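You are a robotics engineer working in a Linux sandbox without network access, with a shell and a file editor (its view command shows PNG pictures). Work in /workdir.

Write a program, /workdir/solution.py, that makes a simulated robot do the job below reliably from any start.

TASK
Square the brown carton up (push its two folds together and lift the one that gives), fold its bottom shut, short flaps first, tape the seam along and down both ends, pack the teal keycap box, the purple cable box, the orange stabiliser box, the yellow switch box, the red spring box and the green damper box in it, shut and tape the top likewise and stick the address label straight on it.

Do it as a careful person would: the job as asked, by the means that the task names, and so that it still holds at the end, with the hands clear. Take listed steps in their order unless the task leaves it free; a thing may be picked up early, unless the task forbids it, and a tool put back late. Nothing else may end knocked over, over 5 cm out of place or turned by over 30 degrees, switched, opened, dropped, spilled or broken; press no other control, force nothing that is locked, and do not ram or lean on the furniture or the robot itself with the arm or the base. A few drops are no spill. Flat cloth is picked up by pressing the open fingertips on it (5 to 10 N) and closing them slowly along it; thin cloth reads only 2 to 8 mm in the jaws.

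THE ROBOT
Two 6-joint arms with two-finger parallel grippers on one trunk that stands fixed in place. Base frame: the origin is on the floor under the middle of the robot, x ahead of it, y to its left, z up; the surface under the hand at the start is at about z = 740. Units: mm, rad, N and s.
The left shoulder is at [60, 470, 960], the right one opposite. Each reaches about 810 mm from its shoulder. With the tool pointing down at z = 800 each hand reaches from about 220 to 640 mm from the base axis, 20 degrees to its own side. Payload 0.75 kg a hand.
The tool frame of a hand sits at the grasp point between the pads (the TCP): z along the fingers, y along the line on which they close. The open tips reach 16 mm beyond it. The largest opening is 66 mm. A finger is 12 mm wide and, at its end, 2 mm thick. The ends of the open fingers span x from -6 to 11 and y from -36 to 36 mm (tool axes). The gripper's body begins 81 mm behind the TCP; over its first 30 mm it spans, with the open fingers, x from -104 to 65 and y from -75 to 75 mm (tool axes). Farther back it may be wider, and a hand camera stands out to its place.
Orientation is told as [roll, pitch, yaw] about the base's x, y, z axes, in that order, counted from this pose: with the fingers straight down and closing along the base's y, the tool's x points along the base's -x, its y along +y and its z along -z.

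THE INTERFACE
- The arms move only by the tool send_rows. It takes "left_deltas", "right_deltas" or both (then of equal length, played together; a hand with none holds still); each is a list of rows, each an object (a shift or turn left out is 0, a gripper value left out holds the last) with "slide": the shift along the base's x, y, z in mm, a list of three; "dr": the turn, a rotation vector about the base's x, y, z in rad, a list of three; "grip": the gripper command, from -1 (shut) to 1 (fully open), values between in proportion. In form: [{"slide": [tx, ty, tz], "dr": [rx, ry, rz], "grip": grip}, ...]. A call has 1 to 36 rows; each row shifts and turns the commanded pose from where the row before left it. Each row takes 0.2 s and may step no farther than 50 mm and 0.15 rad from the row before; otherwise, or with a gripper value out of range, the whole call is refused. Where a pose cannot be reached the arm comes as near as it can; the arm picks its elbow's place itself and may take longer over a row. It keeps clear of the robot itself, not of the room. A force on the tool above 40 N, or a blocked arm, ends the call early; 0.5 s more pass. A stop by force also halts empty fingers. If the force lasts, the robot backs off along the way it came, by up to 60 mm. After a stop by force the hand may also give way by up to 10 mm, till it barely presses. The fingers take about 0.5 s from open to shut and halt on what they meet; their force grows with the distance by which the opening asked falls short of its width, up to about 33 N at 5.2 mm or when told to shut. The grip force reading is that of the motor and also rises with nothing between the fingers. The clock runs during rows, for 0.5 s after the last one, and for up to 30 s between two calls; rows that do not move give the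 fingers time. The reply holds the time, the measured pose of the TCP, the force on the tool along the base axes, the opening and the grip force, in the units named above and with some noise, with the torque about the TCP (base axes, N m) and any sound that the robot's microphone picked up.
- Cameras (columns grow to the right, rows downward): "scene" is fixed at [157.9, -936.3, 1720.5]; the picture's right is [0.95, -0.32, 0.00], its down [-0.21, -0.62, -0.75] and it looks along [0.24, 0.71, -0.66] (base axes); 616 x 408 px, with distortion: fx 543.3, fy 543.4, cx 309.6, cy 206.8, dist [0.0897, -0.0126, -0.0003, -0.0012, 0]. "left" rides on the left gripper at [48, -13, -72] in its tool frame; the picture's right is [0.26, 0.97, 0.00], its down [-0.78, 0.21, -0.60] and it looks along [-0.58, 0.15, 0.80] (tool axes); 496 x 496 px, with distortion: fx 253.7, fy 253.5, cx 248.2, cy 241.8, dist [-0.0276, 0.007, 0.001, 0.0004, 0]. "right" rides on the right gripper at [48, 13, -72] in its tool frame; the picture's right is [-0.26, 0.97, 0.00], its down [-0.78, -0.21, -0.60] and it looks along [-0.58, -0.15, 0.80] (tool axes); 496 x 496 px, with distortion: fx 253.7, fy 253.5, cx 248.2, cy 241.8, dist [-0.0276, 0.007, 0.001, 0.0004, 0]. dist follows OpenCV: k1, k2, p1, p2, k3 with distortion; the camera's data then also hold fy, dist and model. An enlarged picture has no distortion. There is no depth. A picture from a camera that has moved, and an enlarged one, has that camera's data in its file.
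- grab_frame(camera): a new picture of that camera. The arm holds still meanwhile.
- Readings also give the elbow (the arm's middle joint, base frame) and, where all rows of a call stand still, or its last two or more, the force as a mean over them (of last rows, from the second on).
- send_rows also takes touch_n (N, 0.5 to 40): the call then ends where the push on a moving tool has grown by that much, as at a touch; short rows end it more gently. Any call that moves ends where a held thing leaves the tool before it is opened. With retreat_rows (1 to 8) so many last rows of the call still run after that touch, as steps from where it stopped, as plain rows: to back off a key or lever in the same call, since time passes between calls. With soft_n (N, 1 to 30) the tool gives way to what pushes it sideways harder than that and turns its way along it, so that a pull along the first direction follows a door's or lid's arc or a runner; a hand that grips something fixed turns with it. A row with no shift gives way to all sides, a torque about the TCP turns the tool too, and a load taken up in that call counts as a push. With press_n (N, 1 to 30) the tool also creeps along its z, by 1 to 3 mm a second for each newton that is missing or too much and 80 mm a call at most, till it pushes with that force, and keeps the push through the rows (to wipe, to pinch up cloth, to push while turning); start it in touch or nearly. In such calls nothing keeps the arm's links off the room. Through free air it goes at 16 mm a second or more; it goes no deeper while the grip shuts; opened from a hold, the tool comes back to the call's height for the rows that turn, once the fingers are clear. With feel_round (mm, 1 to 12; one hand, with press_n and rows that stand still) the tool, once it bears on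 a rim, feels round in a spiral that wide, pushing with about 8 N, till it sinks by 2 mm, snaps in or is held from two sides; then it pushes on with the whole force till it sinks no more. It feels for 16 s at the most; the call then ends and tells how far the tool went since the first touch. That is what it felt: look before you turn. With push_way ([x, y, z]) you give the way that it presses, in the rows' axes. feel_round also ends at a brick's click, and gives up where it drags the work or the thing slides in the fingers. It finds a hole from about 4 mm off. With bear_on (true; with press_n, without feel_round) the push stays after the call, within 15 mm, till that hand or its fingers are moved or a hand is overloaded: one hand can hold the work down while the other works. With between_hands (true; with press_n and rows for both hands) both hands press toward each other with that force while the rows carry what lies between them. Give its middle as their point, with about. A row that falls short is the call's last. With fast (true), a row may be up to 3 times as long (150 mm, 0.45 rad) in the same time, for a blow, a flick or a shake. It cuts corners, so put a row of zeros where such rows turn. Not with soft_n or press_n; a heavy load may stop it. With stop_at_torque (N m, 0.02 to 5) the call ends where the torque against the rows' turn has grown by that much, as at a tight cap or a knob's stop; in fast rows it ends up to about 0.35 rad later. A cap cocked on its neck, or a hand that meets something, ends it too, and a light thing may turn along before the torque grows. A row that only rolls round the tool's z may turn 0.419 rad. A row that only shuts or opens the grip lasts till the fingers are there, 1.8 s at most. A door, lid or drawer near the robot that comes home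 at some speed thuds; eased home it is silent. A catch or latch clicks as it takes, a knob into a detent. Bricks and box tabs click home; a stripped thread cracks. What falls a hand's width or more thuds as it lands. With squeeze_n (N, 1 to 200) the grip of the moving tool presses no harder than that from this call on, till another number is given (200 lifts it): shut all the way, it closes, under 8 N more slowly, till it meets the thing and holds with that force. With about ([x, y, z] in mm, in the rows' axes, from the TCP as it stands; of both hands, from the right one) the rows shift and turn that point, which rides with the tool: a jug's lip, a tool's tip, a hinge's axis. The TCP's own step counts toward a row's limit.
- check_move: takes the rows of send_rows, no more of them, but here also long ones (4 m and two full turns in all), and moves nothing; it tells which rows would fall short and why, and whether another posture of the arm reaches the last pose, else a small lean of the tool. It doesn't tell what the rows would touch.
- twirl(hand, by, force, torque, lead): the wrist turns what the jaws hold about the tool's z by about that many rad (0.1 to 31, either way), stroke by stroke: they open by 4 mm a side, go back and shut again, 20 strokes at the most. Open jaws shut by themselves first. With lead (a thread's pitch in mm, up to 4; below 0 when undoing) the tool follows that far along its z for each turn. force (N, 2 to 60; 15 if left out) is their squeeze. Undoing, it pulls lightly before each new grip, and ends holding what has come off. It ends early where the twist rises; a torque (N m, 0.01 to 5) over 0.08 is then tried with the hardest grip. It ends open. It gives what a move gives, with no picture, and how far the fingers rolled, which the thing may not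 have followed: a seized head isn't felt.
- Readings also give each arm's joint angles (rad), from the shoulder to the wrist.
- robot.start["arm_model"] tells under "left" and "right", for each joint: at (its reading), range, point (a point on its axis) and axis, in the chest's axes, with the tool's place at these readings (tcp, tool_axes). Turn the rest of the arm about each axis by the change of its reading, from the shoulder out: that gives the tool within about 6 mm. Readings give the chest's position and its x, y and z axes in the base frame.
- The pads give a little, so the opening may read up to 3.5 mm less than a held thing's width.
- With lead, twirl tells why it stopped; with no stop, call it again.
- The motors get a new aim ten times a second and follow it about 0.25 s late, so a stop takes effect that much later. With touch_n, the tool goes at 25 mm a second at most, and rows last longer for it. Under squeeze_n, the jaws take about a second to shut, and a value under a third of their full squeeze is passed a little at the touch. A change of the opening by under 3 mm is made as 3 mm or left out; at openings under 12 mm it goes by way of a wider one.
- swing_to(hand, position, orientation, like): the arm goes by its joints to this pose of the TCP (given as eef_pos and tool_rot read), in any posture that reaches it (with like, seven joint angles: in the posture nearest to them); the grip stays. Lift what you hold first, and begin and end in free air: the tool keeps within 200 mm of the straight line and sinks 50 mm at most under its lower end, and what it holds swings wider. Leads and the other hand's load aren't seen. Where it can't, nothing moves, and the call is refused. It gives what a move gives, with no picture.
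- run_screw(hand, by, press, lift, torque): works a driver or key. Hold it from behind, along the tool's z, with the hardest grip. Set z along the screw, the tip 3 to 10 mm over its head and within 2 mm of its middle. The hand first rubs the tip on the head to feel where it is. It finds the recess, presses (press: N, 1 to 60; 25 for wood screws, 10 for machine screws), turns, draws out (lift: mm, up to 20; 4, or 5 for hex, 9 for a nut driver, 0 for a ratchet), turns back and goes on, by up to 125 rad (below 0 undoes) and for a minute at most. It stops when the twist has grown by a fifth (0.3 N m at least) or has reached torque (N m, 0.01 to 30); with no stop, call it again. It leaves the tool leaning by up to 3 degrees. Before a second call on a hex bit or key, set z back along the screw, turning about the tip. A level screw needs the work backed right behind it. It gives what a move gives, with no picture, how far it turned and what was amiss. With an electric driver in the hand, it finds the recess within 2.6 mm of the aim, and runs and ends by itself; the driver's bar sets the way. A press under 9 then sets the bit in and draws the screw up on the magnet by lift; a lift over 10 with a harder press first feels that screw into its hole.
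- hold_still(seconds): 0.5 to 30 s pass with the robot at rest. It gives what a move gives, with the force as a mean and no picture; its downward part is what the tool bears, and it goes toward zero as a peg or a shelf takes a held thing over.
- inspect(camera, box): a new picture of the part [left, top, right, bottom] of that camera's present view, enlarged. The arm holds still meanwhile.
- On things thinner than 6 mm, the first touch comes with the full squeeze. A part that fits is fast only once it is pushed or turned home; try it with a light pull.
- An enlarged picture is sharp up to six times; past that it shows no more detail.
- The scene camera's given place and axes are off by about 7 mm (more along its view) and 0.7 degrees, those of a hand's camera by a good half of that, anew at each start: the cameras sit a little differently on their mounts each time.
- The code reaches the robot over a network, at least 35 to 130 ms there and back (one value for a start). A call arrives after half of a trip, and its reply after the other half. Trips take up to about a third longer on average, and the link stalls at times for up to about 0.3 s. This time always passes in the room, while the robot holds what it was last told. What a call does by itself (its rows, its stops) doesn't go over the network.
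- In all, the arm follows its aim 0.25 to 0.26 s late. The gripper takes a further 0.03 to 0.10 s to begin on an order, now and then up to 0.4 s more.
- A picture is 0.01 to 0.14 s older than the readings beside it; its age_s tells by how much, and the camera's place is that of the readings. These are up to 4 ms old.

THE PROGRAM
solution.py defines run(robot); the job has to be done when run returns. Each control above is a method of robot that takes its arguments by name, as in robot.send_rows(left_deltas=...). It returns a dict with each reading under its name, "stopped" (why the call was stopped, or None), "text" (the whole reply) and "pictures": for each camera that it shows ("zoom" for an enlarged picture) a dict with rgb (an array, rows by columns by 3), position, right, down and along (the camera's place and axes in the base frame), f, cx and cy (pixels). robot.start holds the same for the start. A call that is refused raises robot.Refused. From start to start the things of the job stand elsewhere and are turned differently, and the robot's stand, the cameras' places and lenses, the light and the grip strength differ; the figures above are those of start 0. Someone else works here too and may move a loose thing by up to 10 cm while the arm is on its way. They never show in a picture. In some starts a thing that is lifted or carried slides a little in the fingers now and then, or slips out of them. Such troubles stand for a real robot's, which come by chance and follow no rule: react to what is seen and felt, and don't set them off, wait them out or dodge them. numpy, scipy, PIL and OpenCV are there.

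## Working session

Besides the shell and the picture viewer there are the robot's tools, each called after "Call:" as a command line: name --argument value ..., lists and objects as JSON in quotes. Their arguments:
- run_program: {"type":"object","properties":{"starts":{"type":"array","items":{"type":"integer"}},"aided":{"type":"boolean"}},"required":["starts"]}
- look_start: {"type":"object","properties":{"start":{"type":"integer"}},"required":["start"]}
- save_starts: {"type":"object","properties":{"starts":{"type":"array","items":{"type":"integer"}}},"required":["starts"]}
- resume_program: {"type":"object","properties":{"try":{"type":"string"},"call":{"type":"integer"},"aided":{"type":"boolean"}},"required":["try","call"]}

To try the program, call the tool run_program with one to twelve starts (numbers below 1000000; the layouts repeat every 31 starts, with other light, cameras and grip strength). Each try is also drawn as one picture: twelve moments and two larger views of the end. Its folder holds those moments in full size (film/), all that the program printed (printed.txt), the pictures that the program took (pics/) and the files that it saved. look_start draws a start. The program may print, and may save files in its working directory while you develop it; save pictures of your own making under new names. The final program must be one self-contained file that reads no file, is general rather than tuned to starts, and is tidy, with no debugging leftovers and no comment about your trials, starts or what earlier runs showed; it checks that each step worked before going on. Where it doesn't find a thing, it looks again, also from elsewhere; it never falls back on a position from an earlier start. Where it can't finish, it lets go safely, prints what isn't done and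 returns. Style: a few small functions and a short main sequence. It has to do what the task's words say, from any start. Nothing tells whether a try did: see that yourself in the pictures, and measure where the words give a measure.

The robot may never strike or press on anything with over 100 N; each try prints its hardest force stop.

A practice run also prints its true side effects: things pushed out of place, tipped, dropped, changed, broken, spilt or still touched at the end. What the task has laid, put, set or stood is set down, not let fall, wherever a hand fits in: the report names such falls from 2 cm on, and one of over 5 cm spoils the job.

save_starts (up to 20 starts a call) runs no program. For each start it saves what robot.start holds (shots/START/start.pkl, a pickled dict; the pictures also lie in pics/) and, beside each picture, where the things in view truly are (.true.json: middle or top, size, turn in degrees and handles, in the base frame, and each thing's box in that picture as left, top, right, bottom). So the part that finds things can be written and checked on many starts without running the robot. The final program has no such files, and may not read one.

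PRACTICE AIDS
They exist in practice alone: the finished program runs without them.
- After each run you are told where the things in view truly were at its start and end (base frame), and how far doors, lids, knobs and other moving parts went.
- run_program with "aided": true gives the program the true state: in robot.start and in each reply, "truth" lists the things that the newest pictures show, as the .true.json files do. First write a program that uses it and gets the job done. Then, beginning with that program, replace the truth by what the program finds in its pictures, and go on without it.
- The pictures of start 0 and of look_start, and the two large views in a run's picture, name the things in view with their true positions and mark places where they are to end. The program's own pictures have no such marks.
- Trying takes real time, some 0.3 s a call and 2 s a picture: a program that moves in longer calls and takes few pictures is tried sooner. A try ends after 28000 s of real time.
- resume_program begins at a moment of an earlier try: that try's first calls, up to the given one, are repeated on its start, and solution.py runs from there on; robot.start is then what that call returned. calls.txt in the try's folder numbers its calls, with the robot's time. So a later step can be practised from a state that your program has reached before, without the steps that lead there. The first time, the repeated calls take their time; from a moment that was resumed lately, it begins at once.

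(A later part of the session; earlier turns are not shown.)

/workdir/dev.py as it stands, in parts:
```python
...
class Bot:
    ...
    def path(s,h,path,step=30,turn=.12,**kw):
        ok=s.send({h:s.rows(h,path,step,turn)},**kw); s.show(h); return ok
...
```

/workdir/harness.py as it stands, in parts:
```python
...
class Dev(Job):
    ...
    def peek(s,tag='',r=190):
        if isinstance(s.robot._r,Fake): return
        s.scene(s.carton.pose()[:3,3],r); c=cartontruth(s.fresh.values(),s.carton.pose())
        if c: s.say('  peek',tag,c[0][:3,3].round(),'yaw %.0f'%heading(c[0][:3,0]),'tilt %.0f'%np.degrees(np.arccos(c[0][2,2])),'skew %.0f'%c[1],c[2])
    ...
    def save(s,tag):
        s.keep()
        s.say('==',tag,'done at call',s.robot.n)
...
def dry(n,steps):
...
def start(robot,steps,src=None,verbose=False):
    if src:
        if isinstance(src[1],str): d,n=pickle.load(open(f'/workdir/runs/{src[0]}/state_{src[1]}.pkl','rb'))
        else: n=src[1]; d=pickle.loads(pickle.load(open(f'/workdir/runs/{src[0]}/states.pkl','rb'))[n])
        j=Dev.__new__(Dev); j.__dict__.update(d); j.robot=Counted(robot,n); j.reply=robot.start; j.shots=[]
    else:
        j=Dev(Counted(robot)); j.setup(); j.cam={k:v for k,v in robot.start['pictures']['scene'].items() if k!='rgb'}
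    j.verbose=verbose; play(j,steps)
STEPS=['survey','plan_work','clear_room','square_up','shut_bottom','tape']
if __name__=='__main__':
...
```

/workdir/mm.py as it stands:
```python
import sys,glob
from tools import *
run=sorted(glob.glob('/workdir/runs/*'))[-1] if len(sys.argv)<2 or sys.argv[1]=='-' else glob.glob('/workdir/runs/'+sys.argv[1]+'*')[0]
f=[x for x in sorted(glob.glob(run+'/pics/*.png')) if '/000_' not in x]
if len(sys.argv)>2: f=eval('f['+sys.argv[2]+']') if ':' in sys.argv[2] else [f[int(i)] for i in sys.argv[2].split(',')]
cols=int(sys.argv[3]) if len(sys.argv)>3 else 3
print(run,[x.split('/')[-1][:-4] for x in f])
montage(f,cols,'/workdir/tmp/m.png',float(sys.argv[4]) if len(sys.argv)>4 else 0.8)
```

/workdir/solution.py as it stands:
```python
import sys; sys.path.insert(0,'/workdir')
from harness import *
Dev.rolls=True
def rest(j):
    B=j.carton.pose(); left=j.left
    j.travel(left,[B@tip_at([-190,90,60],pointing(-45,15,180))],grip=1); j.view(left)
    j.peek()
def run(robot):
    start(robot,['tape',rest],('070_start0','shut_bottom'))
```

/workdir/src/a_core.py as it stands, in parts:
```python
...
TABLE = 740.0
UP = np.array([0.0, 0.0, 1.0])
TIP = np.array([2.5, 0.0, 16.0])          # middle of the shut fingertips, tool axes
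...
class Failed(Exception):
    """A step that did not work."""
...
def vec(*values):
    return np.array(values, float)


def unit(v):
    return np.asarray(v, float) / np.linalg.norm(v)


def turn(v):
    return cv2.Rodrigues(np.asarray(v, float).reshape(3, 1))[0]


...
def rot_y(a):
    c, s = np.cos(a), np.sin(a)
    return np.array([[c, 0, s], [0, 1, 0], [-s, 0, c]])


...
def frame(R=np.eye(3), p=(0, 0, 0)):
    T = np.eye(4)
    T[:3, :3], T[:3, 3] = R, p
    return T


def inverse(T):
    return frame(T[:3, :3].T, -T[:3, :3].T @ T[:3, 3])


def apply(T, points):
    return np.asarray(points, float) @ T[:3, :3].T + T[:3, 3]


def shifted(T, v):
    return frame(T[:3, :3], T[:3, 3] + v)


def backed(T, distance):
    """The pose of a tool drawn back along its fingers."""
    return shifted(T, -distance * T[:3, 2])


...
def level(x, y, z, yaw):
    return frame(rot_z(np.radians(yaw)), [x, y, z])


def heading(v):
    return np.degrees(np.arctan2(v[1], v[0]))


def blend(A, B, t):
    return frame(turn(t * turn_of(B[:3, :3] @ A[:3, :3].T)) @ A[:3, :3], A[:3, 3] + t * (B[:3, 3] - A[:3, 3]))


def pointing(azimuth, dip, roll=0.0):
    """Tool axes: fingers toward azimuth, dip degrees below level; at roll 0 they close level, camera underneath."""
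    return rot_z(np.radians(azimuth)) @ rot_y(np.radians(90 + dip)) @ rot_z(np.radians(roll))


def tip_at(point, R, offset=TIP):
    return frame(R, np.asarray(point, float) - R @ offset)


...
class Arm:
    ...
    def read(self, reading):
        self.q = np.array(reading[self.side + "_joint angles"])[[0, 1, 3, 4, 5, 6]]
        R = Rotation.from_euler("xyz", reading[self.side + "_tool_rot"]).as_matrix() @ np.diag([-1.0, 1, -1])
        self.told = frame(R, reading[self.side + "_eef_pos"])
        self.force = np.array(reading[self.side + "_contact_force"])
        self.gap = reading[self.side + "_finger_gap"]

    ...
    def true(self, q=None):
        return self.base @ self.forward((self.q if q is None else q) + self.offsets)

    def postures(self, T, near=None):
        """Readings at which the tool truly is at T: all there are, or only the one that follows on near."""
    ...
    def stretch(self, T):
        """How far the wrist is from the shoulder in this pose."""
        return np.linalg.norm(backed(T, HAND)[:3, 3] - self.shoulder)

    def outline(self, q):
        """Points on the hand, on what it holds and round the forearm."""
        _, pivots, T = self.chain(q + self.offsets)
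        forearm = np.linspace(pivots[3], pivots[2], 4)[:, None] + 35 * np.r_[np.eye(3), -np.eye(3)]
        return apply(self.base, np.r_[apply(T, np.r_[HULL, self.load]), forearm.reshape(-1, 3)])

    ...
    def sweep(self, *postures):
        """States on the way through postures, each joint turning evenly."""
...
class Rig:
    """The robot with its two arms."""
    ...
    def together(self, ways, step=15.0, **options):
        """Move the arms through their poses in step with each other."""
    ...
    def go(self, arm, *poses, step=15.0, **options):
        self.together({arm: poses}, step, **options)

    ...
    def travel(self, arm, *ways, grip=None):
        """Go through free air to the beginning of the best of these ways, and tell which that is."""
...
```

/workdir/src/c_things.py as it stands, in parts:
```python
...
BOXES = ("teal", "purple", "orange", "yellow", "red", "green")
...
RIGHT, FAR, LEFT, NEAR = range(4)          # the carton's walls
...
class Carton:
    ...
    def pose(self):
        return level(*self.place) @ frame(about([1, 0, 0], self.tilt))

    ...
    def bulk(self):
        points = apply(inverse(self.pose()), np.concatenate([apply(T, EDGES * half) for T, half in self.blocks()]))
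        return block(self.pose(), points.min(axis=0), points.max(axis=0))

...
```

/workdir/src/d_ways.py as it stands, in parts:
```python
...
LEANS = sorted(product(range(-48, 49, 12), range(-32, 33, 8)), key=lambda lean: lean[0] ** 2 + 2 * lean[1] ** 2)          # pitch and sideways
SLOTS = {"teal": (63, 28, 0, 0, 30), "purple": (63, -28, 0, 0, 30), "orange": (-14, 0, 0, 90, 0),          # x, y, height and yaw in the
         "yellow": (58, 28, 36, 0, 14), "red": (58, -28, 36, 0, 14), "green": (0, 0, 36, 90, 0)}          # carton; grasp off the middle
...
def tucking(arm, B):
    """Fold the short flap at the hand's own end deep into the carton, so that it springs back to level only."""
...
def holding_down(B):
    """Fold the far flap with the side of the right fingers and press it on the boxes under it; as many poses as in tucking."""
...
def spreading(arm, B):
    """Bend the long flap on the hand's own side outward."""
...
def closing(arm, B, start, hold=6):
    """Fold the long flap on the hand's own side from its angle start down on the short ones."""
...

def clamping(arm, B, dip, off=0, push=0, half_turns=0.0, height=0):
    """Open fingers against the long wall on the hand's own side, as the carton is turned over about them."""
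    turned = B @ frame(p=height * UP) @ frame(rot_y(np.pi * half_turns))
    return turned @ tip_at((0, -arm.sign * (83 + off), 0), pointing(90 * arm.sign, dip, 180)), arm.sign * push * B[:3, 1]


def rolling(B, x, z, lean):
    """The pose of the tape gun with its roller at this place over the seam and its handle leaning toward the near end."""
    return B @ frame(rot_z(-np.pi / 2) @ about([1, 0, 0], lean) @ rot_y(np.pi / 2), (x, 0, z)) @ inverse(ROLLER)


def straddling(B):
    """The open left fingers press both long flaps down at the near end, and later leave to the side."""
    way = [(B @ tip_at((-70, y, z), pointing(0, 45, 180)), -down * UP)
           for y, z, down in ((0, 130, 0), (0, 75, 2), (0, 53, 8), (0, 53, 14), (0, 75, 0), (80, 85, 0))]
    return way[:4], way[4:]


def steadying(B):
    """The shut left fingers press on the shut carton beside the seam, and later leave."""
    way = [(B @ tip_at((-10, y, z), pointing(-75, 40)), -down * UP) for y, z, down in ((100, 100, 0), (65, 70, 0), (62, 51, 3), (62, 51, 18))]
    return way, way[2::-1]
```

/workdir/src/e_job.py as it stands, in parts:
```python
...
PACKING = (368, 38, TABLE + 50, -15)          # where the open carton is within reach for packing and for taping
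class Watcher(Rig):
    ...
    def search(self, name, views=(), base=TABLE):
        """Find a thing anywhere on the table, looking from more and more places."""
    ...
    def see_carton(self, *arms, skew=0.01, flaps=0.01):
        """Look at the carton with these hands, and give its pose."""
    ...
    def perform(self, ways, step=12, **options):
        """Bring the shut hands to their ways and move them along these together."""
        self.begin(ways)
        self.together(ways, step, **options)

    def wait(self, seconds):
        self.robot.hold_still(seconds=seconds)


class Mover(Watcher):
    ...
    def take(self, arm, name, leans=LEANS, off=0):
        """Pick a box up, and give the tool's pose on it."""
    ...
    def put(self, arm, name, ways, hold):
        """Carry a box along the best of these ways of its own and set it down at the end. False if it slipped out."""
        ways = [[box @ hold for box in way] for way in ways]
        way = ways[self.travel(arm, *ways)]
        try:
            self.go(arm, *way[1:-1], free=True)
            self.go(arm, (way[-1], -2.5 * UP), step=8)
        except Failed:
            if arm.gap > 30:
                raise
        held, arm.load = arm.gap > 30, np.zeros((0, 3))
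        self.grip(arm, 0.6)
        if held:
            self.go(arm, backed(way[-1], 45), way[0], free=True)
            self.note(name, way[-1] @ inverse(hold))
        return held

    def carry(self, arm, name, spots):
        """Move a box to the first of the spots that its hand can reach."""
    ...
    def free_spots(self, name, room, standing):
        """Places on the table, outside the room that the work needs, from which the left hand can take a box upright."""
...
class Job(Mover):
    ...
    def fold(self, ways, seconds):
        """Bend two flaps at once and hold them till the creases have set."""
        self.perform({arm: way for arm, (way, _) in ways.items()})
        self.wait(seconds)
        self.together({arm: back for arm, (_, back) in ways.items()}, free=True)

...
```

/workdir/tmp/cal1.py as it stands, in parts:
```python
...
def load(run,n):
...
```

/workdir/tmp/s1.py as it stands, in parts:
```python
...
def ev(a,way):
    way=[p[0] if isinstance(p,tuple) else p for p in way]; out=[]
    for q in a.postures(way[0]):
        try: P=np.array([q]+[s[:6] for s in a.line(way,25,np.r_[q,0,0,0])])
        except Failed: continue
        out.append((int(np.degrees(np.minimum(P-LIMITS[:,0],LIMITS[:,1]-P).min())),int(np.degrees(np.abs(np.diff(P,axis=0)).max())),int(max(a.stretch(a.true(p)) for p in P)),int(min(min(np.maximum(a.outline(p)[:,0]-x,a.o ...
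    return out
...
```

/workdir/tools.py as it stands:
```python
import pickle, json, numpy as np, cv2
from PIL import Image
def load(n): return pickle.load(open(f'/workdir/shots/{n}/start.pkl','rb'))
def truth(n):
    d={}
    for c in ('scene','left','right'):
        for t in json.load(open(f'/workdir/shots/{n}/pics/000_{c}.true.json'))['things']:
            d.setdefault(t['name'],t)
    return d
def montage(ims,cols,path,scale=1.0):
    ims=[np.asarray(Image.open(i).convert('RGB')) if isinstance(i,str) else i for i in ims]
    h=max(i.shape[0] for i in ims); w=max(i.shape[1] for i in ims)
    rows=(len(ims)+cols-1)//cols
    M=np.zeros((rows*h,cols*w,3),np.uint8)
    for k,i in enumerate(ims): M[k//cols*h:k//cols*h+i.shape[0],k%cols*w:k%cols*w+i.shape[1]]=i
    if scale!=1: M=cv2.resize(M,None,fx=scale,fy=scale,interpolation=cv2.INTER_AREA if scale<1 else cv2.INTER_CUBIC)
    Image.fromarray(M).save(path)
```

Call:
resume_program --try "070_start0" --call 111 --aided true

```text
start 0: the program ran to its end; ended at 380 s after 49 calls; force stops 0; side effects: none; picture: runs/076_start0/film.png
truly, at the start (base frame, mm): brown carton middle [476.0, 90.0, 742.0], turned -90.0 degrees; teal keycap box middle [350.0, 297.0, 758.0], turned -171.0 degrees; brown carton inside top [434.0, 90.0, 823.0], turned -90.0 degrees; purple cable box middle [675.0, 276.0, 758.0], turned -111.0 degrees; orange stabiliser box middle [565.0, 276.0, 758.0], turned -35.0 degrees; yellow switch box middle [327.0, 436.0, 758.0], turned 48.0 degrees; red spring box middle [566.0, 486.0, 758.0], turned 163.0 degrees; green damper box middle [657.0, 169.0, 758.0], turned -115.0 degrees; address label middle [561.0, -400.0, 815.0], turned -90.0 degrees; brown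 carton back bottom flap middle [387.0, -70.0, 751.0], turned to 0.0 degrees (shut 90.0, open 0.0); brown carton front bottom flap middle [387.0, 90.0, 742.0], turned to 0.0 degrees (shut 90.0, open 0.0); brown carton left bottom flap middle [391.0, 125.0, 748.0], turned to 0.0 degrees (shut 90.0, open 0.0); brown carton right bottom flap middle [391.0, -105.0, 745.0], turned to -0.0 degrees (shut 90.0, open 0.0); brown carton back wall middle [476.0, -70.0, 751.0], turned to 178.0 degrees (shut 90.0, open 0.0); brown carton left wall middle [476.0, 125.0, 748.0], turned to 2.0 degrees (shut 90.0, open 0.0); brown carton right wall middle [476.0, -105.0, 745.0], turned to 2.0 degrees (shut 90.0, open 0.0)
truly, at the end (base frame, mm): brown carton middle [354.0, -94.0, 869.0], turned -21.0 degrees; teal keycap box middle [394.0, 474.0, 758.0], turned 90.0 degrees; brown carton inside top [383.0, -18.0, 911.0], turned -21.0 degrees; purple cable box middle [675.0, 276.0, 758.0], turned -111.0 degrees; orange stabiliser box middle [565.0, 276.0, 758.0], turned -35.0 degrees; yellow switch box middle [327.0, 436.0, 758.0], turned 48.0 degrees; red spring box middle [566.0, 486.0, 758.0], turned 163.0 degrees; green damper box middle [657.0, 169.0, 758.0], turned -115.0 degrees; address label middle [561.0, -400.0, 815.0], turned -90.0 degrees; brown carton left wall middle [277.0, 24.0, 869.0], turned to 87.6 degrees (shut 90.0, open 0.0); brown carton left bottom flap middle [315.0, 8.0, 913.0], turned to 90.0 degrees (shut 90.0, open 0.0); blue tape gun middle [493.0, -273.0, 769.0], turned 10.0 degrees; brown carton left top flap middle [277.0, 24.0, 784.0], turned to -0.0 degrees (shut 90.0, open 0.0); brown carton back bottom flap middle [404.0, 18.0, 917.0], turned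 to 90.3 degrees (shut 90.0, open 0.0); brown carton back wall middle [419.0, 56.0, 869.0], turned to 92.4 degrees (shut 90.0, open 0.0); label feeder middle [587.0, -400.0, 777.0], turned -90.0 degrees
truly, parts that move: brown carton back bottom flap turns from 90 (shut) to 0 (open) degrees: 0 at the start, 0 to 90.3 on the way, 90.3 at the end; brown carton front bottom flap turns from 90 (shut) to 0 (open) degrees: 0 at the start, 0 to 90.3 on the way, 90.3 at the end; brown carton left bottom flap turns from 90 (shut) to 0 (open) degrees: 0 at the start, 0 to 90 on the way, 90 at the end; brown carton right bottom flap turns from 90 (shut) to 0 (open) degrees: -0 at the start, -0 to 90 on the way, 90 at the end; brown carton back wall turns from 90 (shut) to 0 (open) degrees: 178 at the start, 92.4 to 178 on the way, 92.4 at the end; brown carton left wall turns from 90 (shut) to 0 (open) degrees: 2 at the start, 2 to 87.6 on the way, 87.6 at the end; brown carton right wall turns from 90 (shut) to 0 (open) degrees: 2 at the start, 2 to 87.6 on the way, 87.6 at the end; brown carton front top flap turns from 90 (shut) to 0 (open) degrees: 0.9 at the start, 0.4 to 0.9 on the way, 0.4 at the end
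  280   hold [-45. -17.  -1.] [0. 0. 0.]
  284   hold [-43.3 -17.9  -1.3] [ 1.2 -2.7 -0.2]
  285   carton [387. -19. 870. -22.] skew 88 [52. 92. 53. 92.] [0.79] | err [ 3.41 -0.95  1.28] [ 0.12 -0.05 -0.32] skew 88 bb51 fb51 ft0 lb89 rb89
  301   hold [-45.71 -18.19  -0.77] [ 2.34 -4.04 -0.22]
  304 128 (138, 0, 5) read [140.   1.   4.] true [139.   3.   3.] -6 21.6 
  308 130 (128, 40, 12) read [117.   5.  44.] true [130.   5.  43.] -16 22.3 rip, rip
  312 132 (108, 70, 20) read [108.   0.  72.] true [107.  -0.  70.] -21 21.6 
  316 134 (-5, 63, 15) read [ 1. -2. 63.] true [-0. -4. 60.] -16 21.6 rip, rip, rip
  336 139 (-105, 63, 45) read [-104.   -3.   59.] true [-101.   -6.   60.] -47 21.8 rip, rip, rip, rip
  338 141 (-130, 60, 52) read [-135.   -2.   49.] true [-136.   -7.   47.] -51 21.6 
  340 143 (-134, 46, 55) read [-133.   -1.   45.] true [-135.   -5.   42.] -55 21.6 
  344 145 (-128, 0, 55) read [-116.    2.    2.] true [-130.   -2.  -14.] -49 22.8 rip, rip
  346 147 (-128, 0, 46) read [-115.    2.    3.] true [-131.   -2.  -11.] -41 22.8 snap
  350 149 (-175, 90, 46) read [-175.    2.   91.] true [-189.    0.   78.] -41 22.6 
  363   hold [-47.76 -19.57  -0.88] [ 1.78 -5.27  3.22]
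  373 == tape done at call 157
  379   peek  [382. -17. 869.] yaw -21 tilt 0 skew 87 bb90 lb90
  379 END
```

```bash
cd /workdir; python3 mm.py 076 -8: 4 0.75
```

```text
/workdir/runs/076_start0 ['184_zoom', '186_zoom', '189_zoom', '191_zoom', '193_zoom', '198_right', '204_left', '205_zoom']
```

View /workdir/tmp/m.png

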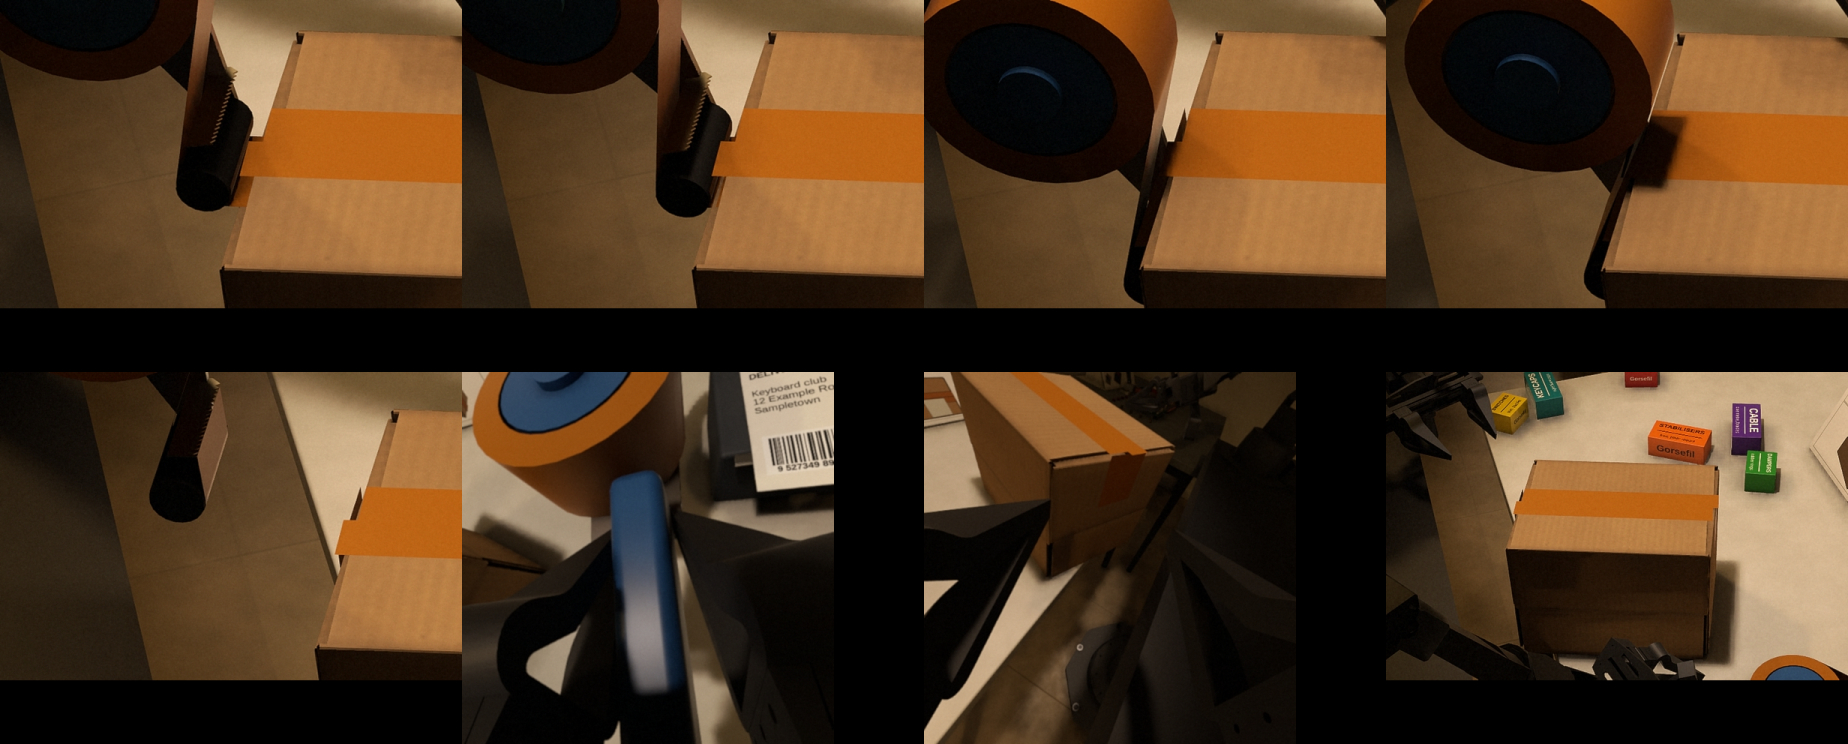

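```bash
cd /workdir; cat runs/058_start0/solution.py; tail -12 runs/058_start0/printed.txt | cut -c1-160; cat tmp/s1.py; cat runs/044_start0/solution.py | head -50
```

```text
import sys; sys.path.insert(0,'/workdir')
from dv import *
def run(robot):
    b=Dev(robot,'056'); L,R=b.arms; b.quiet=True
    B=b.mem['B']; Q=B[:3,:3]
    both=lambda f,step=12,**o: b.play({A:A.line(f(A),step) for A in (L,R)},**o)
    def C(A,B,t,off=0,f=0,d=0,roll=180):
        s=-A.sign; T=B@frame(rot_y(t*np.pi))@tip_at([0,s*(83+off),0],pointing(-90*s,d,roll)) 
        return (T,-s*f*B[:3,1]) if f else T
    F=13
    top=frame(Q,[420,-15,955]); end=frame(Q,[420,-15,791])
    def rep():
        K,th=seecarton(b)
        for A in (L,R): print('   ',A.side[0],apply(inverse(K),apply(A.true(),[[2.5,s*28,16] for s in (1,-1)])).round().ravel(),'F',(Q.T@A.force).round())
        return fake(b) or K[2,3]>800
    for ts in ((.42,.5,.58,.67,.75),(.83,),(.92,),(1,)):
        both(lambda A:[C(A,top,t,0,F) for t in ts],20)
        if not rep(): return
    for u in (.33,.67,1):
        both(lambda A:[C(A,blend(top,end,u),1,0,F,-22*u)],20)
        if not rep(): return
    K [420. -13. 970.] top [-0.05  0.06  1.  ] left az -16 th 90 e0.6 bb=89 bt=0 fb=89 ft=0 lt=0 rt=0
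    l [-19.  12.  84. -17. -43.  77.] F [-7. 18. -4.]
    r [ -7.  -3. -89.  -9.  53. -84.] F [  2. -18.   2.]
    K [419. -14. 911.] top [-0.07 -0.07  1.  ] left az -16 th 90 e0.6 bb=89 bt=0 fb=89 ft=0 lt=0 rt=0
    l [-17.  14.  83. -15. -42.  77.] F [-10.  19.   3.]
    r [ -5.  -3. -90.  -8.  53. -85.] F [ -1. -22.   2.]
    K [419. -14. 853.] top [-0.05 -0.06  1.  ] left az -15 th 90 e0.7 bb=89 bt=0 fb=89 ft=0 lt=0 rt=0
    l [-17.  14.  83. -16. -42.  79.] F [-12.  21.   4.]
    r [ -5.  -5. -90.  -8.  51. -86.] F [  4. -19.   1.]
    K [410. -10. 790.] top [0. 0. 1.] left az -9 th 90 e0.6 bb=90 bt=0 fb=89 ft=0 lt=0 rt=0
    l [  1.  39.  81.   0. -17.  82.] F [-7. 16.  4.]
    r [ -4. -18. -88.  -3.  38. -88.] F [ -6. -20.   4.]
import sys; sys.path.insert(0,'/workdir')
from harness import *
import tools
r=tools.load(0); L,R=Arm('left',r),Arm('right',r)
def ev(a,way):
    way=[p[0] if isinstance(p,tuple) else p for p in way]; out=[]
    for q in a.postures(way[0]):
        try: P=np.array([q]+[s[:6] for s in a.line(way,25,np.r_[q,0,0,0])])
        except Failed: continue
        out.append((int(np.degrees(np.minimum(P-LIMITS[:,0],LIMITS[:,1]-P).min())),int(np.degrees(np.abs(np.diff(P,axis=0)).max())),int(max(a.stretch(a.true(p)) for p in P)),int(min(min(np.maximum(a.outline(p)[:,0]-x,a.outline(p)[:,2]-z).min() for x,z in SHELF) for p in P))))
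    return out
if __name__=='__main__':
  def swing(place,tilt0,goal):
    start,poses=level(*place),[]
    for t in np.linspace(0,1,9):
        tilt,T=tilt0*(1-t),blend(start,goal,t); T[2,3]=TABLE+12+129*np.cos(np.radians(tilt))+83*np.sin(np.radians(tilt)); poses.append(T@frame(about([1,0,0],tilt)))
    return poses+[goal]
  for dip in (45,50,60,70,80):
    for roll in (0,180):
        P=lambda a,B: B@frame(pointing(90+90*a.sign,dip,roll),(35*a.sign,81.5,113))
        print(dip,roll,[ev(R,[backed(P(R,level(400,y,823,-90)@frame(about([1,0,0],90))),70)]+[P(R,B) for B in swing((400,y,823,-90),90,level(385,ys,869,-90))]) for y,ys in ((-55,15),(-50,36))],
          [ev(L,[backed(P(L,level(385,ys,869,-90)),70)]+[P(L,B) for B in swing((385,ys,869,-90),0,level(*tp,869,-22))]) for ys,tp in ((15,(385,-20)),(36,(358,25)))])
import sys; sys.path.insert(0,'/workdir')
from dv import *
def run(robot):
    b=Dev(robot,'040'); L,R=b.arms; b.quiet=True
    K,th=seecarton(b); B=upright(b,K); Q=B[:3,:3]
    both=lambda f,step=12,**o: b.play({A:A.line(f(A),step) for A in (L,R)},**o)
    def S(A,f,off=-3,up=0):
        s=-A.sign; return tip_at(onflap(B,1,s,f,55,off)+up*UP,Q@pointing(-90*s,np.interp(-f,[0,90],[55,75]),-90*s))
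    for A in (L,R): b.travel(A,[S(A,0,-30,70),S(A,0,-30)]+[S(A,f) for f in range(0,-70,-15)],grip=-1)
    both(lambda A:[S(A,0,-30)]+[S(A,f) for f in (0,-20,-40,-62)]); seecarton(b)
    both(lambda A:[S(A,-30,-3,0),S(A,-10,-15,70)],20); seecarton(b)
    def T(A,f,off=6,up=0):
        s=A.sign; return tip_at(onflap(B,0,s,f,40,off,-15*s)+up*UP,Q@(pointing(50,66,0) if s>0 else pointing(-90,72,-90)))
    def G(A,f,off=6,r=58,up=0):
        s=-A.sign; return tip_at(onflap(B,1,s,f,r,off)+up*UP,Q@pointing(-90*s,np.interp(f,[-30,30,90],[20,25,30]),0))
    for top in (165,180):
        K,th=seecarton(b); B=upright(b,K); Q=B[:3,:3]
        for A in (L,R): b.travel(A,[T(A,75,6,110)]+[T(A,f) for f in range(75,170,15)],grip=-1)
        both(lambda A:[T(A,f) for f in range(75,top+1,15)]); b.show(L); b.show(R); seecarton(b); b.wait(6); seecarton(b)
        both(lambda A:[T(A,f) for f in (135,110,90)]+[T(A,75,6,110)],20); seecarton(b)
        if b.thing('brown carton left bottom flap') and b.thing('brown carton left bottom flap')['now']>85: break
    K,th=seecarton(b); B=upright(b,K); Q=B[:3,:3]; b.obstacles['carton']=(K,vec(130,118,115))
    for A in (L,R): b.travel(A,[G(A,-25,50,58,30)]+[G(A,f) for f in range(-30,100,15)],grip=-1)
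    both(lambda A:[G(A,f) for f in range(-25,16,10)]); b.show(L); b.show(R); seecarton(b)
    both(lambda A:[G(A,f) for f in (25,35)],8); b.show(L); b.show(R); seecarton(b)
    if abs(L.force[1])>22: return
    both(lambda A:[G(A,f) for f in (50,65,80)]+[(G(A,90,4,52),-6*UP)],10); b.show(L); b.show(R); seecarton(b)
    b.around([430,-20,930],120)
```

```bash
cd /workdir; python3 - <<'E'
s=open('src/d_ways.py').read()
a=s.index("def clamping"); b=s.index("def rolling")
s=s[:a]+'''def clamping(arm, start, end, over):
    """Clamp the carton between the open hands and carry it from start to end, turning it over on the way if asked to."""
    def at(axis, dip, half_turns=0.0, off=0, push=13, down=0):
        T = axis @ frame(rot_y(np.pi * half_turns)) @ tip_at((0, -arm.sign * (83 + off), 0), pointing(90 * arm.sign, dip, 180))
        return T, arm.sign * push * axis[:3, 1] - down * UP

    first, last, high = shifted(start, (25 - 50 * over) * UP), shifted(end, 25 * UP), level(420, 0, TABLE + 180, -8)
    dip, way = 32 - 64 * over, [at(shifted(first, 15 * UP), 32)]
    if over:
        way += [at(blend(first, high, 0.6), 12), *[at(high, 0, t) for t in np.linspace(0, 1, 13)], at(blend(last, high, 0.6), -12, 1)]
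    way = [at(shifted(first, 40 * UP), 32, 0, 55, 0), at(first, 32, 0, 14, 0), at(first, 32), *way, at(shifted(last, 18 * UP), dip, over)]
    return way, [at(last, dip, over, down=3), at(last, dip, over, 14, 0), at(shifted(last, 40 * UP), dip, over, 55, 0)]


def stowing(arm, B, name, hold):
    """The ways of a box into its slot, from either end of it; where the arm would be too short, the box leans toward it."""
    def at(short, aside, lift, end):
        box = B @ level(x - short, y + aside, height - 25 + lift, yaw + end)
        lean = np.clip((arm.stretch(box @ hold) - 578) / 210, 0, 0.3)
        return frame(turn(lean * unit(np.cross(UP, arm.shoulder - box[:3, 3]))) @ box[:3, :3], box[:3, 3])

    x, y, height, yaw, off = SLOTS[name]
    short = 8 if x > 60 else 0
    steps = ((short, max(0, 25 - y), 160 - height), (short, 0, 105 - height), (short, 0, 12), (0, 0, 0))
    return [[at(*step, end) for step in steps] for end in ((0,) if off else (0, 180))]


'''+s[b:]
open('src/d_ways.py','w').write(s)

s=open('src/e_job.py').read()
s=s.replace("""            self.go(arm, backed(way[-1], 45), way[0], free=True)""","""            self.go(arm, backed(way[-1], 45), *way[-3::-1], free=True)""")
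s+='''
    def move_carton(self, goal, over=False):
        ways = {arm: clamping(arm, self.carton.pose(), goal, over) for arm in self.arms}
        for arm, (way, back) in ways.items():
            self.travel(arm, way + back, grip=0.7)
        self.together({arm: way for arm, (way, _) in ways.items()}, 18)
        self.together({arm: back for arm, (_, back) in ways.items()}, 8, free=True)
        self.carton.place = vec(*goal[:3, 3], heading(goal[:3, 0]))

    def turn_over(self):
        carton = self.carton
        self.see_carton(*self.arms, skew=2)
        self.move_carton(level(*PACKING), True)
        carton.skew, carton.flaps, carton.under = 180 - carton.skew, np.zeros(4), 90
        self.see_carton(*self.arms, skew=2, flaps=2)

    def spread(self):
        self.fold({arm: spreading(arm, self.carton.pose()) for arm in self.arms}, 5)
        self.carton.flaps[[RIGHT, LEFT]] = -58
        self.see_carton(*self.arms, flaps=vec(15, 2, 15, 2))

    def pack_box(self, name):
        left = self.left
        for _ in range(6):
            hold = self.take(left, name, LEANS[:1], SLOTS[name][4])
            if hold is None:
                standing = [self.carton.bulk()]
                self.carry(left, name, lambda: self.free_spots(name, standing, standing))
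                continue
            B = self.see_carton(self.right)
            if self.put(left, name, stowing(left, B, name, hold), hold):
                return
            self.search(name)
        raise Failed(f"could not pack the {name} box")

    def pack(self):
        for name in BOXES:
            self.pack_box(name)

    def shut_top(self):
        left, right, carton = self.left, self.right, self.carton
        B = self.see_carton(*self.arms, flaps=2)
        way, back = tucking(left, B)
        self.perform({left: way[:1] + way, right: holding_down(B)})
        self.wait(5)
        self.go(left, *back, free=True)
        carton.flaps[[NEAR, FAR]] = 92
        self.obstacles["carton"] = carton.bulk()
        way, back = closing(left, B, carton.flaps[LEFT])
        self.perform({left: way})
        T = holding_down(B)[-1][0]
        self.go(right, T, backed(T, 110), free=True)
        other, away = closing(right, B, carton.flaps[RIGHT])
        self.perform({right: other})
        self.wait(4)
        self.together({left: back, right: away}, free=True)
        carton.flaps[[RIGHT, LEFT]] = 50
        self.see_carton(*self.arms, flaps=vec(15, 0.01, 15, 0.01))
'''
open('src/e_job.py','w').write(s)
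s=open('harness.py').read()
s=s.replace("'shut_bottom','tape']","'shut_bottom','tape','turn_over','spread','pack','shut_top','tape2']")
open('harness.py','w').write(s)
E
python3 harness.py 0 | tail -n +12
```

```text
      ! pack_box:450>put:154 {'lcarton': 10}
      ! pack_box:450>put:161 {'lcarton': 10}
      ! carry:168>take:137 {'llimit': 11}
      ! carry:168>take:139 {'llimit': 11}
      ! pack_box:450>put:154 {'lcarton': 10}
      ! pack_box:450>put:161 {'lcarton': 10}
      ! pack_box:450>put:153 {'lcarton': 10}
      ! pack_box:450>put:154 {'lcarton': 10}
      ! pack_box:450>put:161 {'lcarton': 10}
      ! carry:168>take:137 {'llimit': 11}
      ! carry:168>take:139 {'llimit': 11}
      ! pack_box:444>take:137 {'lshelf': 10}
      ! shut_top:463>perform:104 {'llimit': 7, 'lcarton': 3, 'rcarton': 9}
      ! shut_top:465 {'llimit': 7, 'lcarton': 3}
      ! shut_top:469>perform:104 {'lcarton': 3}
      ! shut_top:473>perform:104 {'rcarton': 3}
      ! shut_top:475 {'lcarton': 3, 'rcarton': 3}
      ! tape:381>take_gun:331 {'rthings': 4}
  730   hold [-45. -17.  -1.] [0. 0. 0.]
      ! tape:381>take_gun:334 {'rthings': 4}
  733   hold [-45. -17.  -1.] [0. 0. 0.]
      ! tape:387 {'lshelf': 11}
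  747   hold [-45. -17.  -1.] [0. 0. 0.]
      ! tape:395 {'lshelf': 11}
  764 FAILED Failed('the left arm finds no clear way') way:348 < travel:355 < tape:397 < play:155
```

```bash
cd /workdir; cat > tmp/c2.py <<'E'
from s1 import *
for B in (level(385,-20,869,-22),level(358,25,869,-22),level(*PACKING)):
    w,a=straddling(B); s,b=steadying(B)
    print([np.degrees(q).round() for q in L.postures(a[-1][0])],[np.degrees(q).round() for q in L.postures(s[0][0])])
    print(ev(L,w+a+s),ev(L,w+a),ev(L,s))
    for az in (-75,-55,-40):
      for roll in (0,180,90,-90):
        s=[B@tip_at((-10,y,z),pointing(az,40,roll)) for y,z in((100,100),(65,70),(62,51))]
        print(az,roll,ev(L,w+a+s))
E
cd tmp; python3 c2.py
```

```text
[array([  66.,    8.,  111.,  -53.,   38., -100.]), array([ 66.,   8., 111., 127., -38.,  80.])] [array([ 32.,  20.,  91.,  55.,  58., -92.]), array([  32.,   20.,   91., -125.,  -58.,   88.])]
[(44, 7, 470, 65)] [(49, 4, 463, 65), (39, 4, 463, 65)] [(44, 2, 463, 135), (44, 2, 463, 135)]
-75 0 [(44, 7, 470, 65)]
-75 180 []
-75 90 []
-75 -90 []
-55 0 [(49, 5, 463, 65)]
-55 180 []
-55 90 [(-3, 12, 463, 65)]
-55 -90 []
-40 0 [(49, 10, 463, 65)]
-40 180 []
-40 90 [(12, 12, 463, 65)]
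-40 -90 []
[array([ 67.,  -1., 122., -56.,  38., -95.]), array([ 67.,  -1., 122., 124., -38.,  85.])] [array([ 28.,  12., 103.,  57.,  58., -98.]), array([  28.,   12.,  103., -123.,  -58.,   82.])]
[(51, 7, 426, 65)] [(55, 4, 417, 65), (42, 4, 417, 65)] [(51, 3, 420, 135), (46, 3, 420, 135)]
-75 0 [(51, 7, 426, 65)]
-75 180 []
-75 90 []
-75 -90 []
-55 0 [(55, 6, 417, 65)]
-55 180 []
-55 90 []
-55 -90 []
-40 0 [(55, 14, 417, 65)]
-40 180 []
-40 90 [(-7, 14, 417, 65)]
-40 -90 [(-7, 66, 417, 65), (42, 66, 417, 65)]
[array([ 69.,  10., 127., -72.,  37., -67.]), array([ 69.,  10., 127., 108., -37., 113.])] [array([  28.,   16.,  115.,   70.,   46., -114.]), array([  28.,   16.,  115., -110.,  -46.,   66.])]
[(45, 8, 400, 22)] [(45, 4, 400, 22), (45, 4, 400, 22)] [(45, 4, 377, 81), (45, 4, 377, 81)]
-75 0 [(45, 8, 400, 22)]
-75 180 []
-75 90 []
-75 -90 [(18, 11, 400, 22)]
-55 0 [(41, 8, 400, 22)]
-55 180 []
-55 90 []
-55 -90 [(19, 12, 400, 22)]
-40 0 [(12, 16, 400, 22)]
-40 180 []
-40 90 [(45, 16, 400, 22), (16, 16, 400, 22)]
-40 -90 [(34, 15, 400, 22)]
```

```bash
cd /workdir; cat > tmp/c3.py <<'E'
import sys; sys.path.insert(0,'/workdir')
from harness import *
import harness
old=Rig.way
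def way(s,arm,q):
    try: return old(s,arm,q)
    except Failed:
        print(np.degrees(arm.goal).round(),np.degrees(q).round())
        for st in arm.sweep(q):
            P=arm.outline(st[:6]); o=s.arms[arm is s.left]
            print(apply(arm.true(st[:6]),TIP).round(),'table %d'%(P[:,2].min()-TABLE),'other %d'%(np.linalg.norm(P[:,None]-o.outline(o.goal),axis=2).min()-45),{k:int((np.abs(apply(inverse(T),P))-h).max(axis=1).min()) for k,(T,h) in s.obstacles.items() if (np.abs(apply(inverse(T),P))-h).max(axis=1).min()<35})
        raise
Rig.way=way
dry(int(sys.argv[1]),STEPS)
E
python3 tmp/c3.py 0 | tail -22
```

```text
[325. 149. 866.] table 125 other 0 {'carton': 24}
[328. 163. 857.] table 115 other 7 {'carton': 17}
[328. 176. 849.] table 106 other 1 {'carton': 9}
[326. 187. 841.] table 98 other 2 {'carton': 14}
[323. 196. 834.] table 91 other 8 {'carton': 24}
[319. 203. 828.] table 84 other 18 {'carton': 31}
[315. 207. 822.] table 79 other 29 {'carton': 32}
[310. 210. 818.] table 75 other 33 {}
[306. 210. 815.] table 72 other 31 {}
[302. 208. 814.] table 70 other 30 {}
[299. 204. 813.] table 70 other 30 {}
[298. 199. 815.] table 72 other 32 {}
[299. 192. 817.] table 74 other 19 {'carton': 32}
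[301. 184. 821.] table 79 other 10 {'carton': 28}
[306. 175. 827.] table 85 other 0 {'carton': 24}
[313. 167. 834.] table 92 other -13 {'carton': 21}
[322. 159. 843.] table 101 other -12 {'carton': 18}
[334. 151. 853.] table 112 other 3 {'carton': 16}
[349. 145. 864.] table 123 other 13 {'carton': 22}
[365. 140. 877.] table 136 other 21 {}
[384. 137. 890.] table 150 other 38 {}
  764 FAILED Failed('the left arm finds no clear way') way:348 < way:6 < travel:355 < tape:397 < play:155
```

```bash
cd /workdir; sed -i 's/(0, 75, 0), (80, 85, 0))\]/(0, 75, 0), (80, 85, 0), (150, 120, 0))]/; s/((100, 100, 0), (65, 70, 0), (62, 51, 3), (62, 51, 18))\]/((150, 130, 0), (65, 70, 0), (62, 51, 3), (62, 51, 18))]/' src/d_ways.py; python3 harness.py 0 | tail -n 12
cat > solution.py <<'E'
import sys; sys.path.insert(0,'/workdir')
from harness import *
def run(robot):
    start(robot,['turn_over','spread',lambda j:j.pack_box('teal'),lambda j:j.peek(),lambda j:j.save('teal')],('076_start0',157))
E
```

```text
      ! tape:381>take_gun:331 {'rthings': 4}
  731   hold [-45. -17.  -1.] [0. 0. 0.]
      ! tape:381>take_gun:334 {'rthings': 4}
  734   hold [-45. -17.  -1.] [0. 0. 0.]
      ! tape:387 {'lshelf': 11}
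  748   hold [-45. -17.  -1.] [0. 0. 0.]
      ! tape:395 {'lshelf': 11}
      ! tape:402>roll:359 {'rshelf': -3}
      ! cut_tape:373>roll:359 {'rshelf': -5}
      ! cut_tape:375>roll:359 {'rshelf': -7}
  808   hold [-45. -17.  -1.] [0. 0. 0.]
  816 END
```

Call:
resume_program --try "076_start0" --call 157 --aided true

```text
start 0: the program ran to its end; ended at 418 s after 11 calls; force stops 1, the hardest at 58 N; side effects: post carton is still touched; post carton back is still touched; picture: runs/077_start0/film.png
truly, at the start (base frame, mm): brown carton middle [476.0, 90.0, 742.0], turned -90.0 degrees; teal keycap box middle [350.0, 297.0, 758.0], turned -171.0 degrees; brown carton inside top [434.0, 90.0, 823.0], turned -90.0 degrees; purple cable box middle [675.0, 276.0, 758.0], turned -111.0 degrees; orange stabiliser box middle [565.0, 276.0, 758.0], turned -35.0 degrees; yellow switch box middle [327.0, 436.0, 758.0], turned 48.0 degrees; red spring box middle [566.0, 486.0, 758.0], turned 163.0 degrees; green damper box middle [657.0, 169.0, 758.0], turned -115.0 degrees; address label middle [561.0, -400.0, 815.0], turned -90.0 degrees; brown carton back bottom flap middle [387.0, -70.0, 751.0], turned to 0.0 degrees (shut 90.0, open 0.0); brown carton front bottom flap middle [387.0, 90.0, 742.0], turned to 0.0 degrees (shut 90.0, open 0.0); brown carton left bottom flap middle [391.0, 125.0, 748.0], turned to 0.0 degrees (shut 90.0, open 0.0); brown carton right bottom flap middle [391.0, -105.0, 745.0], turned to -0.0 degrees (shut 90.0, open 0.0); brown carton back wall middle [476.0, -70.0, 751.0], turned to 178.0 degrees (shut 90.0, open 0.0); brown carton left wall middle [476.0, 125.0, 748.0], turned to 2.0 degrees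 (shut 90.0, open 0.0); brown carton right wall middle [476.0, -105.0, 745.0], turned to 2.0 degrees (shut 90.0, open 0.0)
truly, at the end (base frame, mm): brown carton middle [370.0, -42.0, 790.0], turned 165.0 degrees; teal keycap box middle [394.0, 474.0, 758.0], turned 90.0 degrees; purple cable box middle [675.0, 276.0, 758.0], turned -111.0 degrees; orange stabiliser box middle [565.0, 276.0, 758.0], turned -35.0 degrees; yellow switch box middle [327.0, 436.0, 758.0], turned 48.0 degrees; red spring box middle [566.0, 486.0, 758.0], turned 163.0 degrees; green damper box middle [657.0, 169.0, 758.0], turned -115.0 degrees; address label middle [561.0, -400.0, 815.0], turned -90.0 degrees; brown carton back top flap middle [406.0, 117.0, 879.0], turned to -0.0 degrees (shut 90.0, open 0.0); brown carton front top flap middle [370.0, -42.0, 879.0], turned to -0.0 degrees (shut 90.0, open 0.0); brown carton back wall middle [406.0, 117.0, 790.0], turned to 92.4 degrees (shut 90.0, open 0.0); brown carton back bottom flap middle [396.0, 78.0, 742.0], turned to 90.2 degrees (shut 90.0, open 0.0); brown carton front bottom flap middle [381.0, -3.0, 742.0], turned to 90.2 degrees (shut 90.0, open 0.0); brown carton right top flap middle [275.0, 67.0, 875.0], turned to -0.0 degrees (shut 90.0, open 0.0); brown carton left top flap middle [501.0, 7.0, 875.0], turned to 0.0 degrees (shut 90.0, open 0.0); brown carton left bottom flap middle [461.0, 16.0, 746.0], turned to 89.9 degrees (shut 90.0, open 0.0)
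truly, parts that move: brown carton back bottom flap turns from 90 (shut) to 0 (open) degrees: 0 at the start, 0 to 90.3 on the way, 90.2 at the end; brown carton front bottom flap turns from 90 (shut) to 0 (open) degrees: 0 at the start, 0 to 90.3 on the way, 90.2 at the end; brown carton left bottom flap turns from 90 (shut) to 0 (open) degrees: 0 at the start, 0 to 90 on the way, 89.9 at the end; brown carton right bottom flap turns from 90 (shut) to 0 (open) degrees: -0 at the start, -0 to 90 on the way, 89.9 at the end; brown carton back wall turns from 90 (shut) to 0 (open) degrees: 178 at the start, 92.4 to 178 on the way, 92.4 at the end; brown carton left wall turns from 90 (shut) to 0 (open) degrees: 2 at the start, 2 to 87.6 on the way, 87.6 at the end; brown carton right wall turns from 90 (shut) to 0 (open) degrees: 2 at the start, 2 to 87.6 on the way, 87.6 at the end; brown carton front top flap turns from 90 (shut) to 0 (open) degrees: 0.9 at the start, -0 to 0.9 on the way, -0 at the end
  382   carton [386. -20. 870. -22.] skew 88 [90. 92. 90. 92.] [0.73] | err [ 3.54 -1.98  1.32] [ 0.05 -0.08 -0.44] skew 88 bb90 fb90 ft0 lb90 rb90
  387    >> left hand out of reach, approached as far as the arm can: row 19 (row 19: the arm can't take that pose from this posture; short by
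  418    >> stopped in row 3 (right hand): the force on the tool passed its limit at 58 N (the readings are from after the stop); the commande
  418 FAILED Failed('a move was cut short: stopped in row 3 (right hand): the force on the tool passed its limit at 58 N (the readings are from after the stop); the commanded pose is now the measured one') together:315 < move_carton:426 < turn_over:432 < play:155
```

```bash
cd /workdir; cat runs/077_start0/printed.txt | cut -c1-600; cat runs/077_start0/calls.txt | tail -12 | tr '\n' ';'; python3 - <<'E'
import sys; sys.path.insert(0,'/workdir')
from harness import *
S=pickle.load(open('runs/077_start0/states.pkl','rb'))
for n in S:
    d=pickle.loads(S[n]); print(n,[(np.degrees(d[a].q).round().tolist(),np.degrees(d[a].goal-d[a].q).round().tolist()) for a in ('left','right')])
E
```

```text
  382   carton [386. -20. 870. -22.] skew 88 [90. 92. 90. 92.] [0.73] | err [ 3.54 -1.98  1.32] [ 0.05 -0.08 -0.44] skew 88 bb90 fb90 ft0 lb90 rb90
  387    >> left hand out of reach, approached as far as the arm can: row 19 (row 19: the arm can't take that pose from this posture; short by
  418    >> stopped in row 3 (right hand): the force on the tool passed its limit at 58 N (the readings are from after the stop); the commande
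  418 FAILED Failed('a move was cut short: stopped in row 3 (right hand): the force on the tool passed its limit at 58 N (the readings are from after the stop); the commanded pose is now the measured one') together:315 < move_carton:426 < turn_over:432 < play:155
157 372.7 s send_rows;158 375.9 s send_rows;159 376.0 s grab_frame;160 382.1 s send_rows;161 382.2 s grab_frame;162 387.1 s send_rows;163 392.4 s send_rows;164 400.4 s send_rows;165 404.2 s send_rows;166 412.1 s send_rows;167 417.3 s send_rows;168 418.4 s send_rows;158 [([57.0, 2.0, 85.0, -3.0, 80.0, -13.0], [0.0, 0.0, 0.0, 0.0, 0.0, 0.0]), ([32.0, 1.0, 148.0, -147.0, 28.0, -21.0], [0.0, 0.0, 0.0, -0.0, 0.0, 0.0])]
160 [([57.0, 2.0, 85.0, -3.0, 80.0, -13.0], [-0.0, -0.0, 0.0, 0.0, 0.0, 0.0]), ([53.0, -4.0, 92.0, 1.0, 81.0, -20.0], [0.0, 0.0, 0.0, 0.0, 0.0, 0.0])]
162 [([40.0, 13.0, 88.0, -54.0, 1.0, -77.0], [0.0, 0.0, 0.0, 0.0, 0.0, 0.0]), ([53.0, -4.0, 91.0, 1.0, 81.0, -20.0], [-0.0, 0.0, 0.0, 0.0, -0.0, 0.0])]
163 [([24.0, 38.0, 87.0, -119.0, -71.0, -118.0], [0.0, 0.0, 0.0, 0.0, 0.0, 0.0]), ([53.0, -4.0, 91.0, 1.0, 81.0, -20.0], [-0.0, 0.0, 0.0, 0.0, -0.0, 0.0])]
165 [([24.0, 38.0, 87.0, -119.0, -71.0, -118.0], [-0.0, -0.0, 0.0, 0.0, -0.0, 0.0]), ([36.0, 8.0, 140.0, -53.0, -32.0, -154.0], [0.0, 0.0, 0.0, 0.0, 0.0, 0.0])]
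167 [([25.0, 34.0, 105.0, -108.0, -60.0, 49.0], [1.0, 0.0, 1.0, 1.0, -0.0, 0.0]), ([46.0, 27.0, 120.0, -49.0, -30.0, 24.0], [0.0, 0.0, -0.0, -1.0, 0.0, 1.0])]
168 [([25.0, 34.0, 104.0, -108.0, -60.0, 50.0], [0.0, 0.0, 0.0, 0.0, 0.0, 0.0]), ([46.0, 27.0, 120.0, -47.0, -31.0, 23.0], [0.0, 0.0, 0.0, 0.0, 0.0, 0.0])]
```

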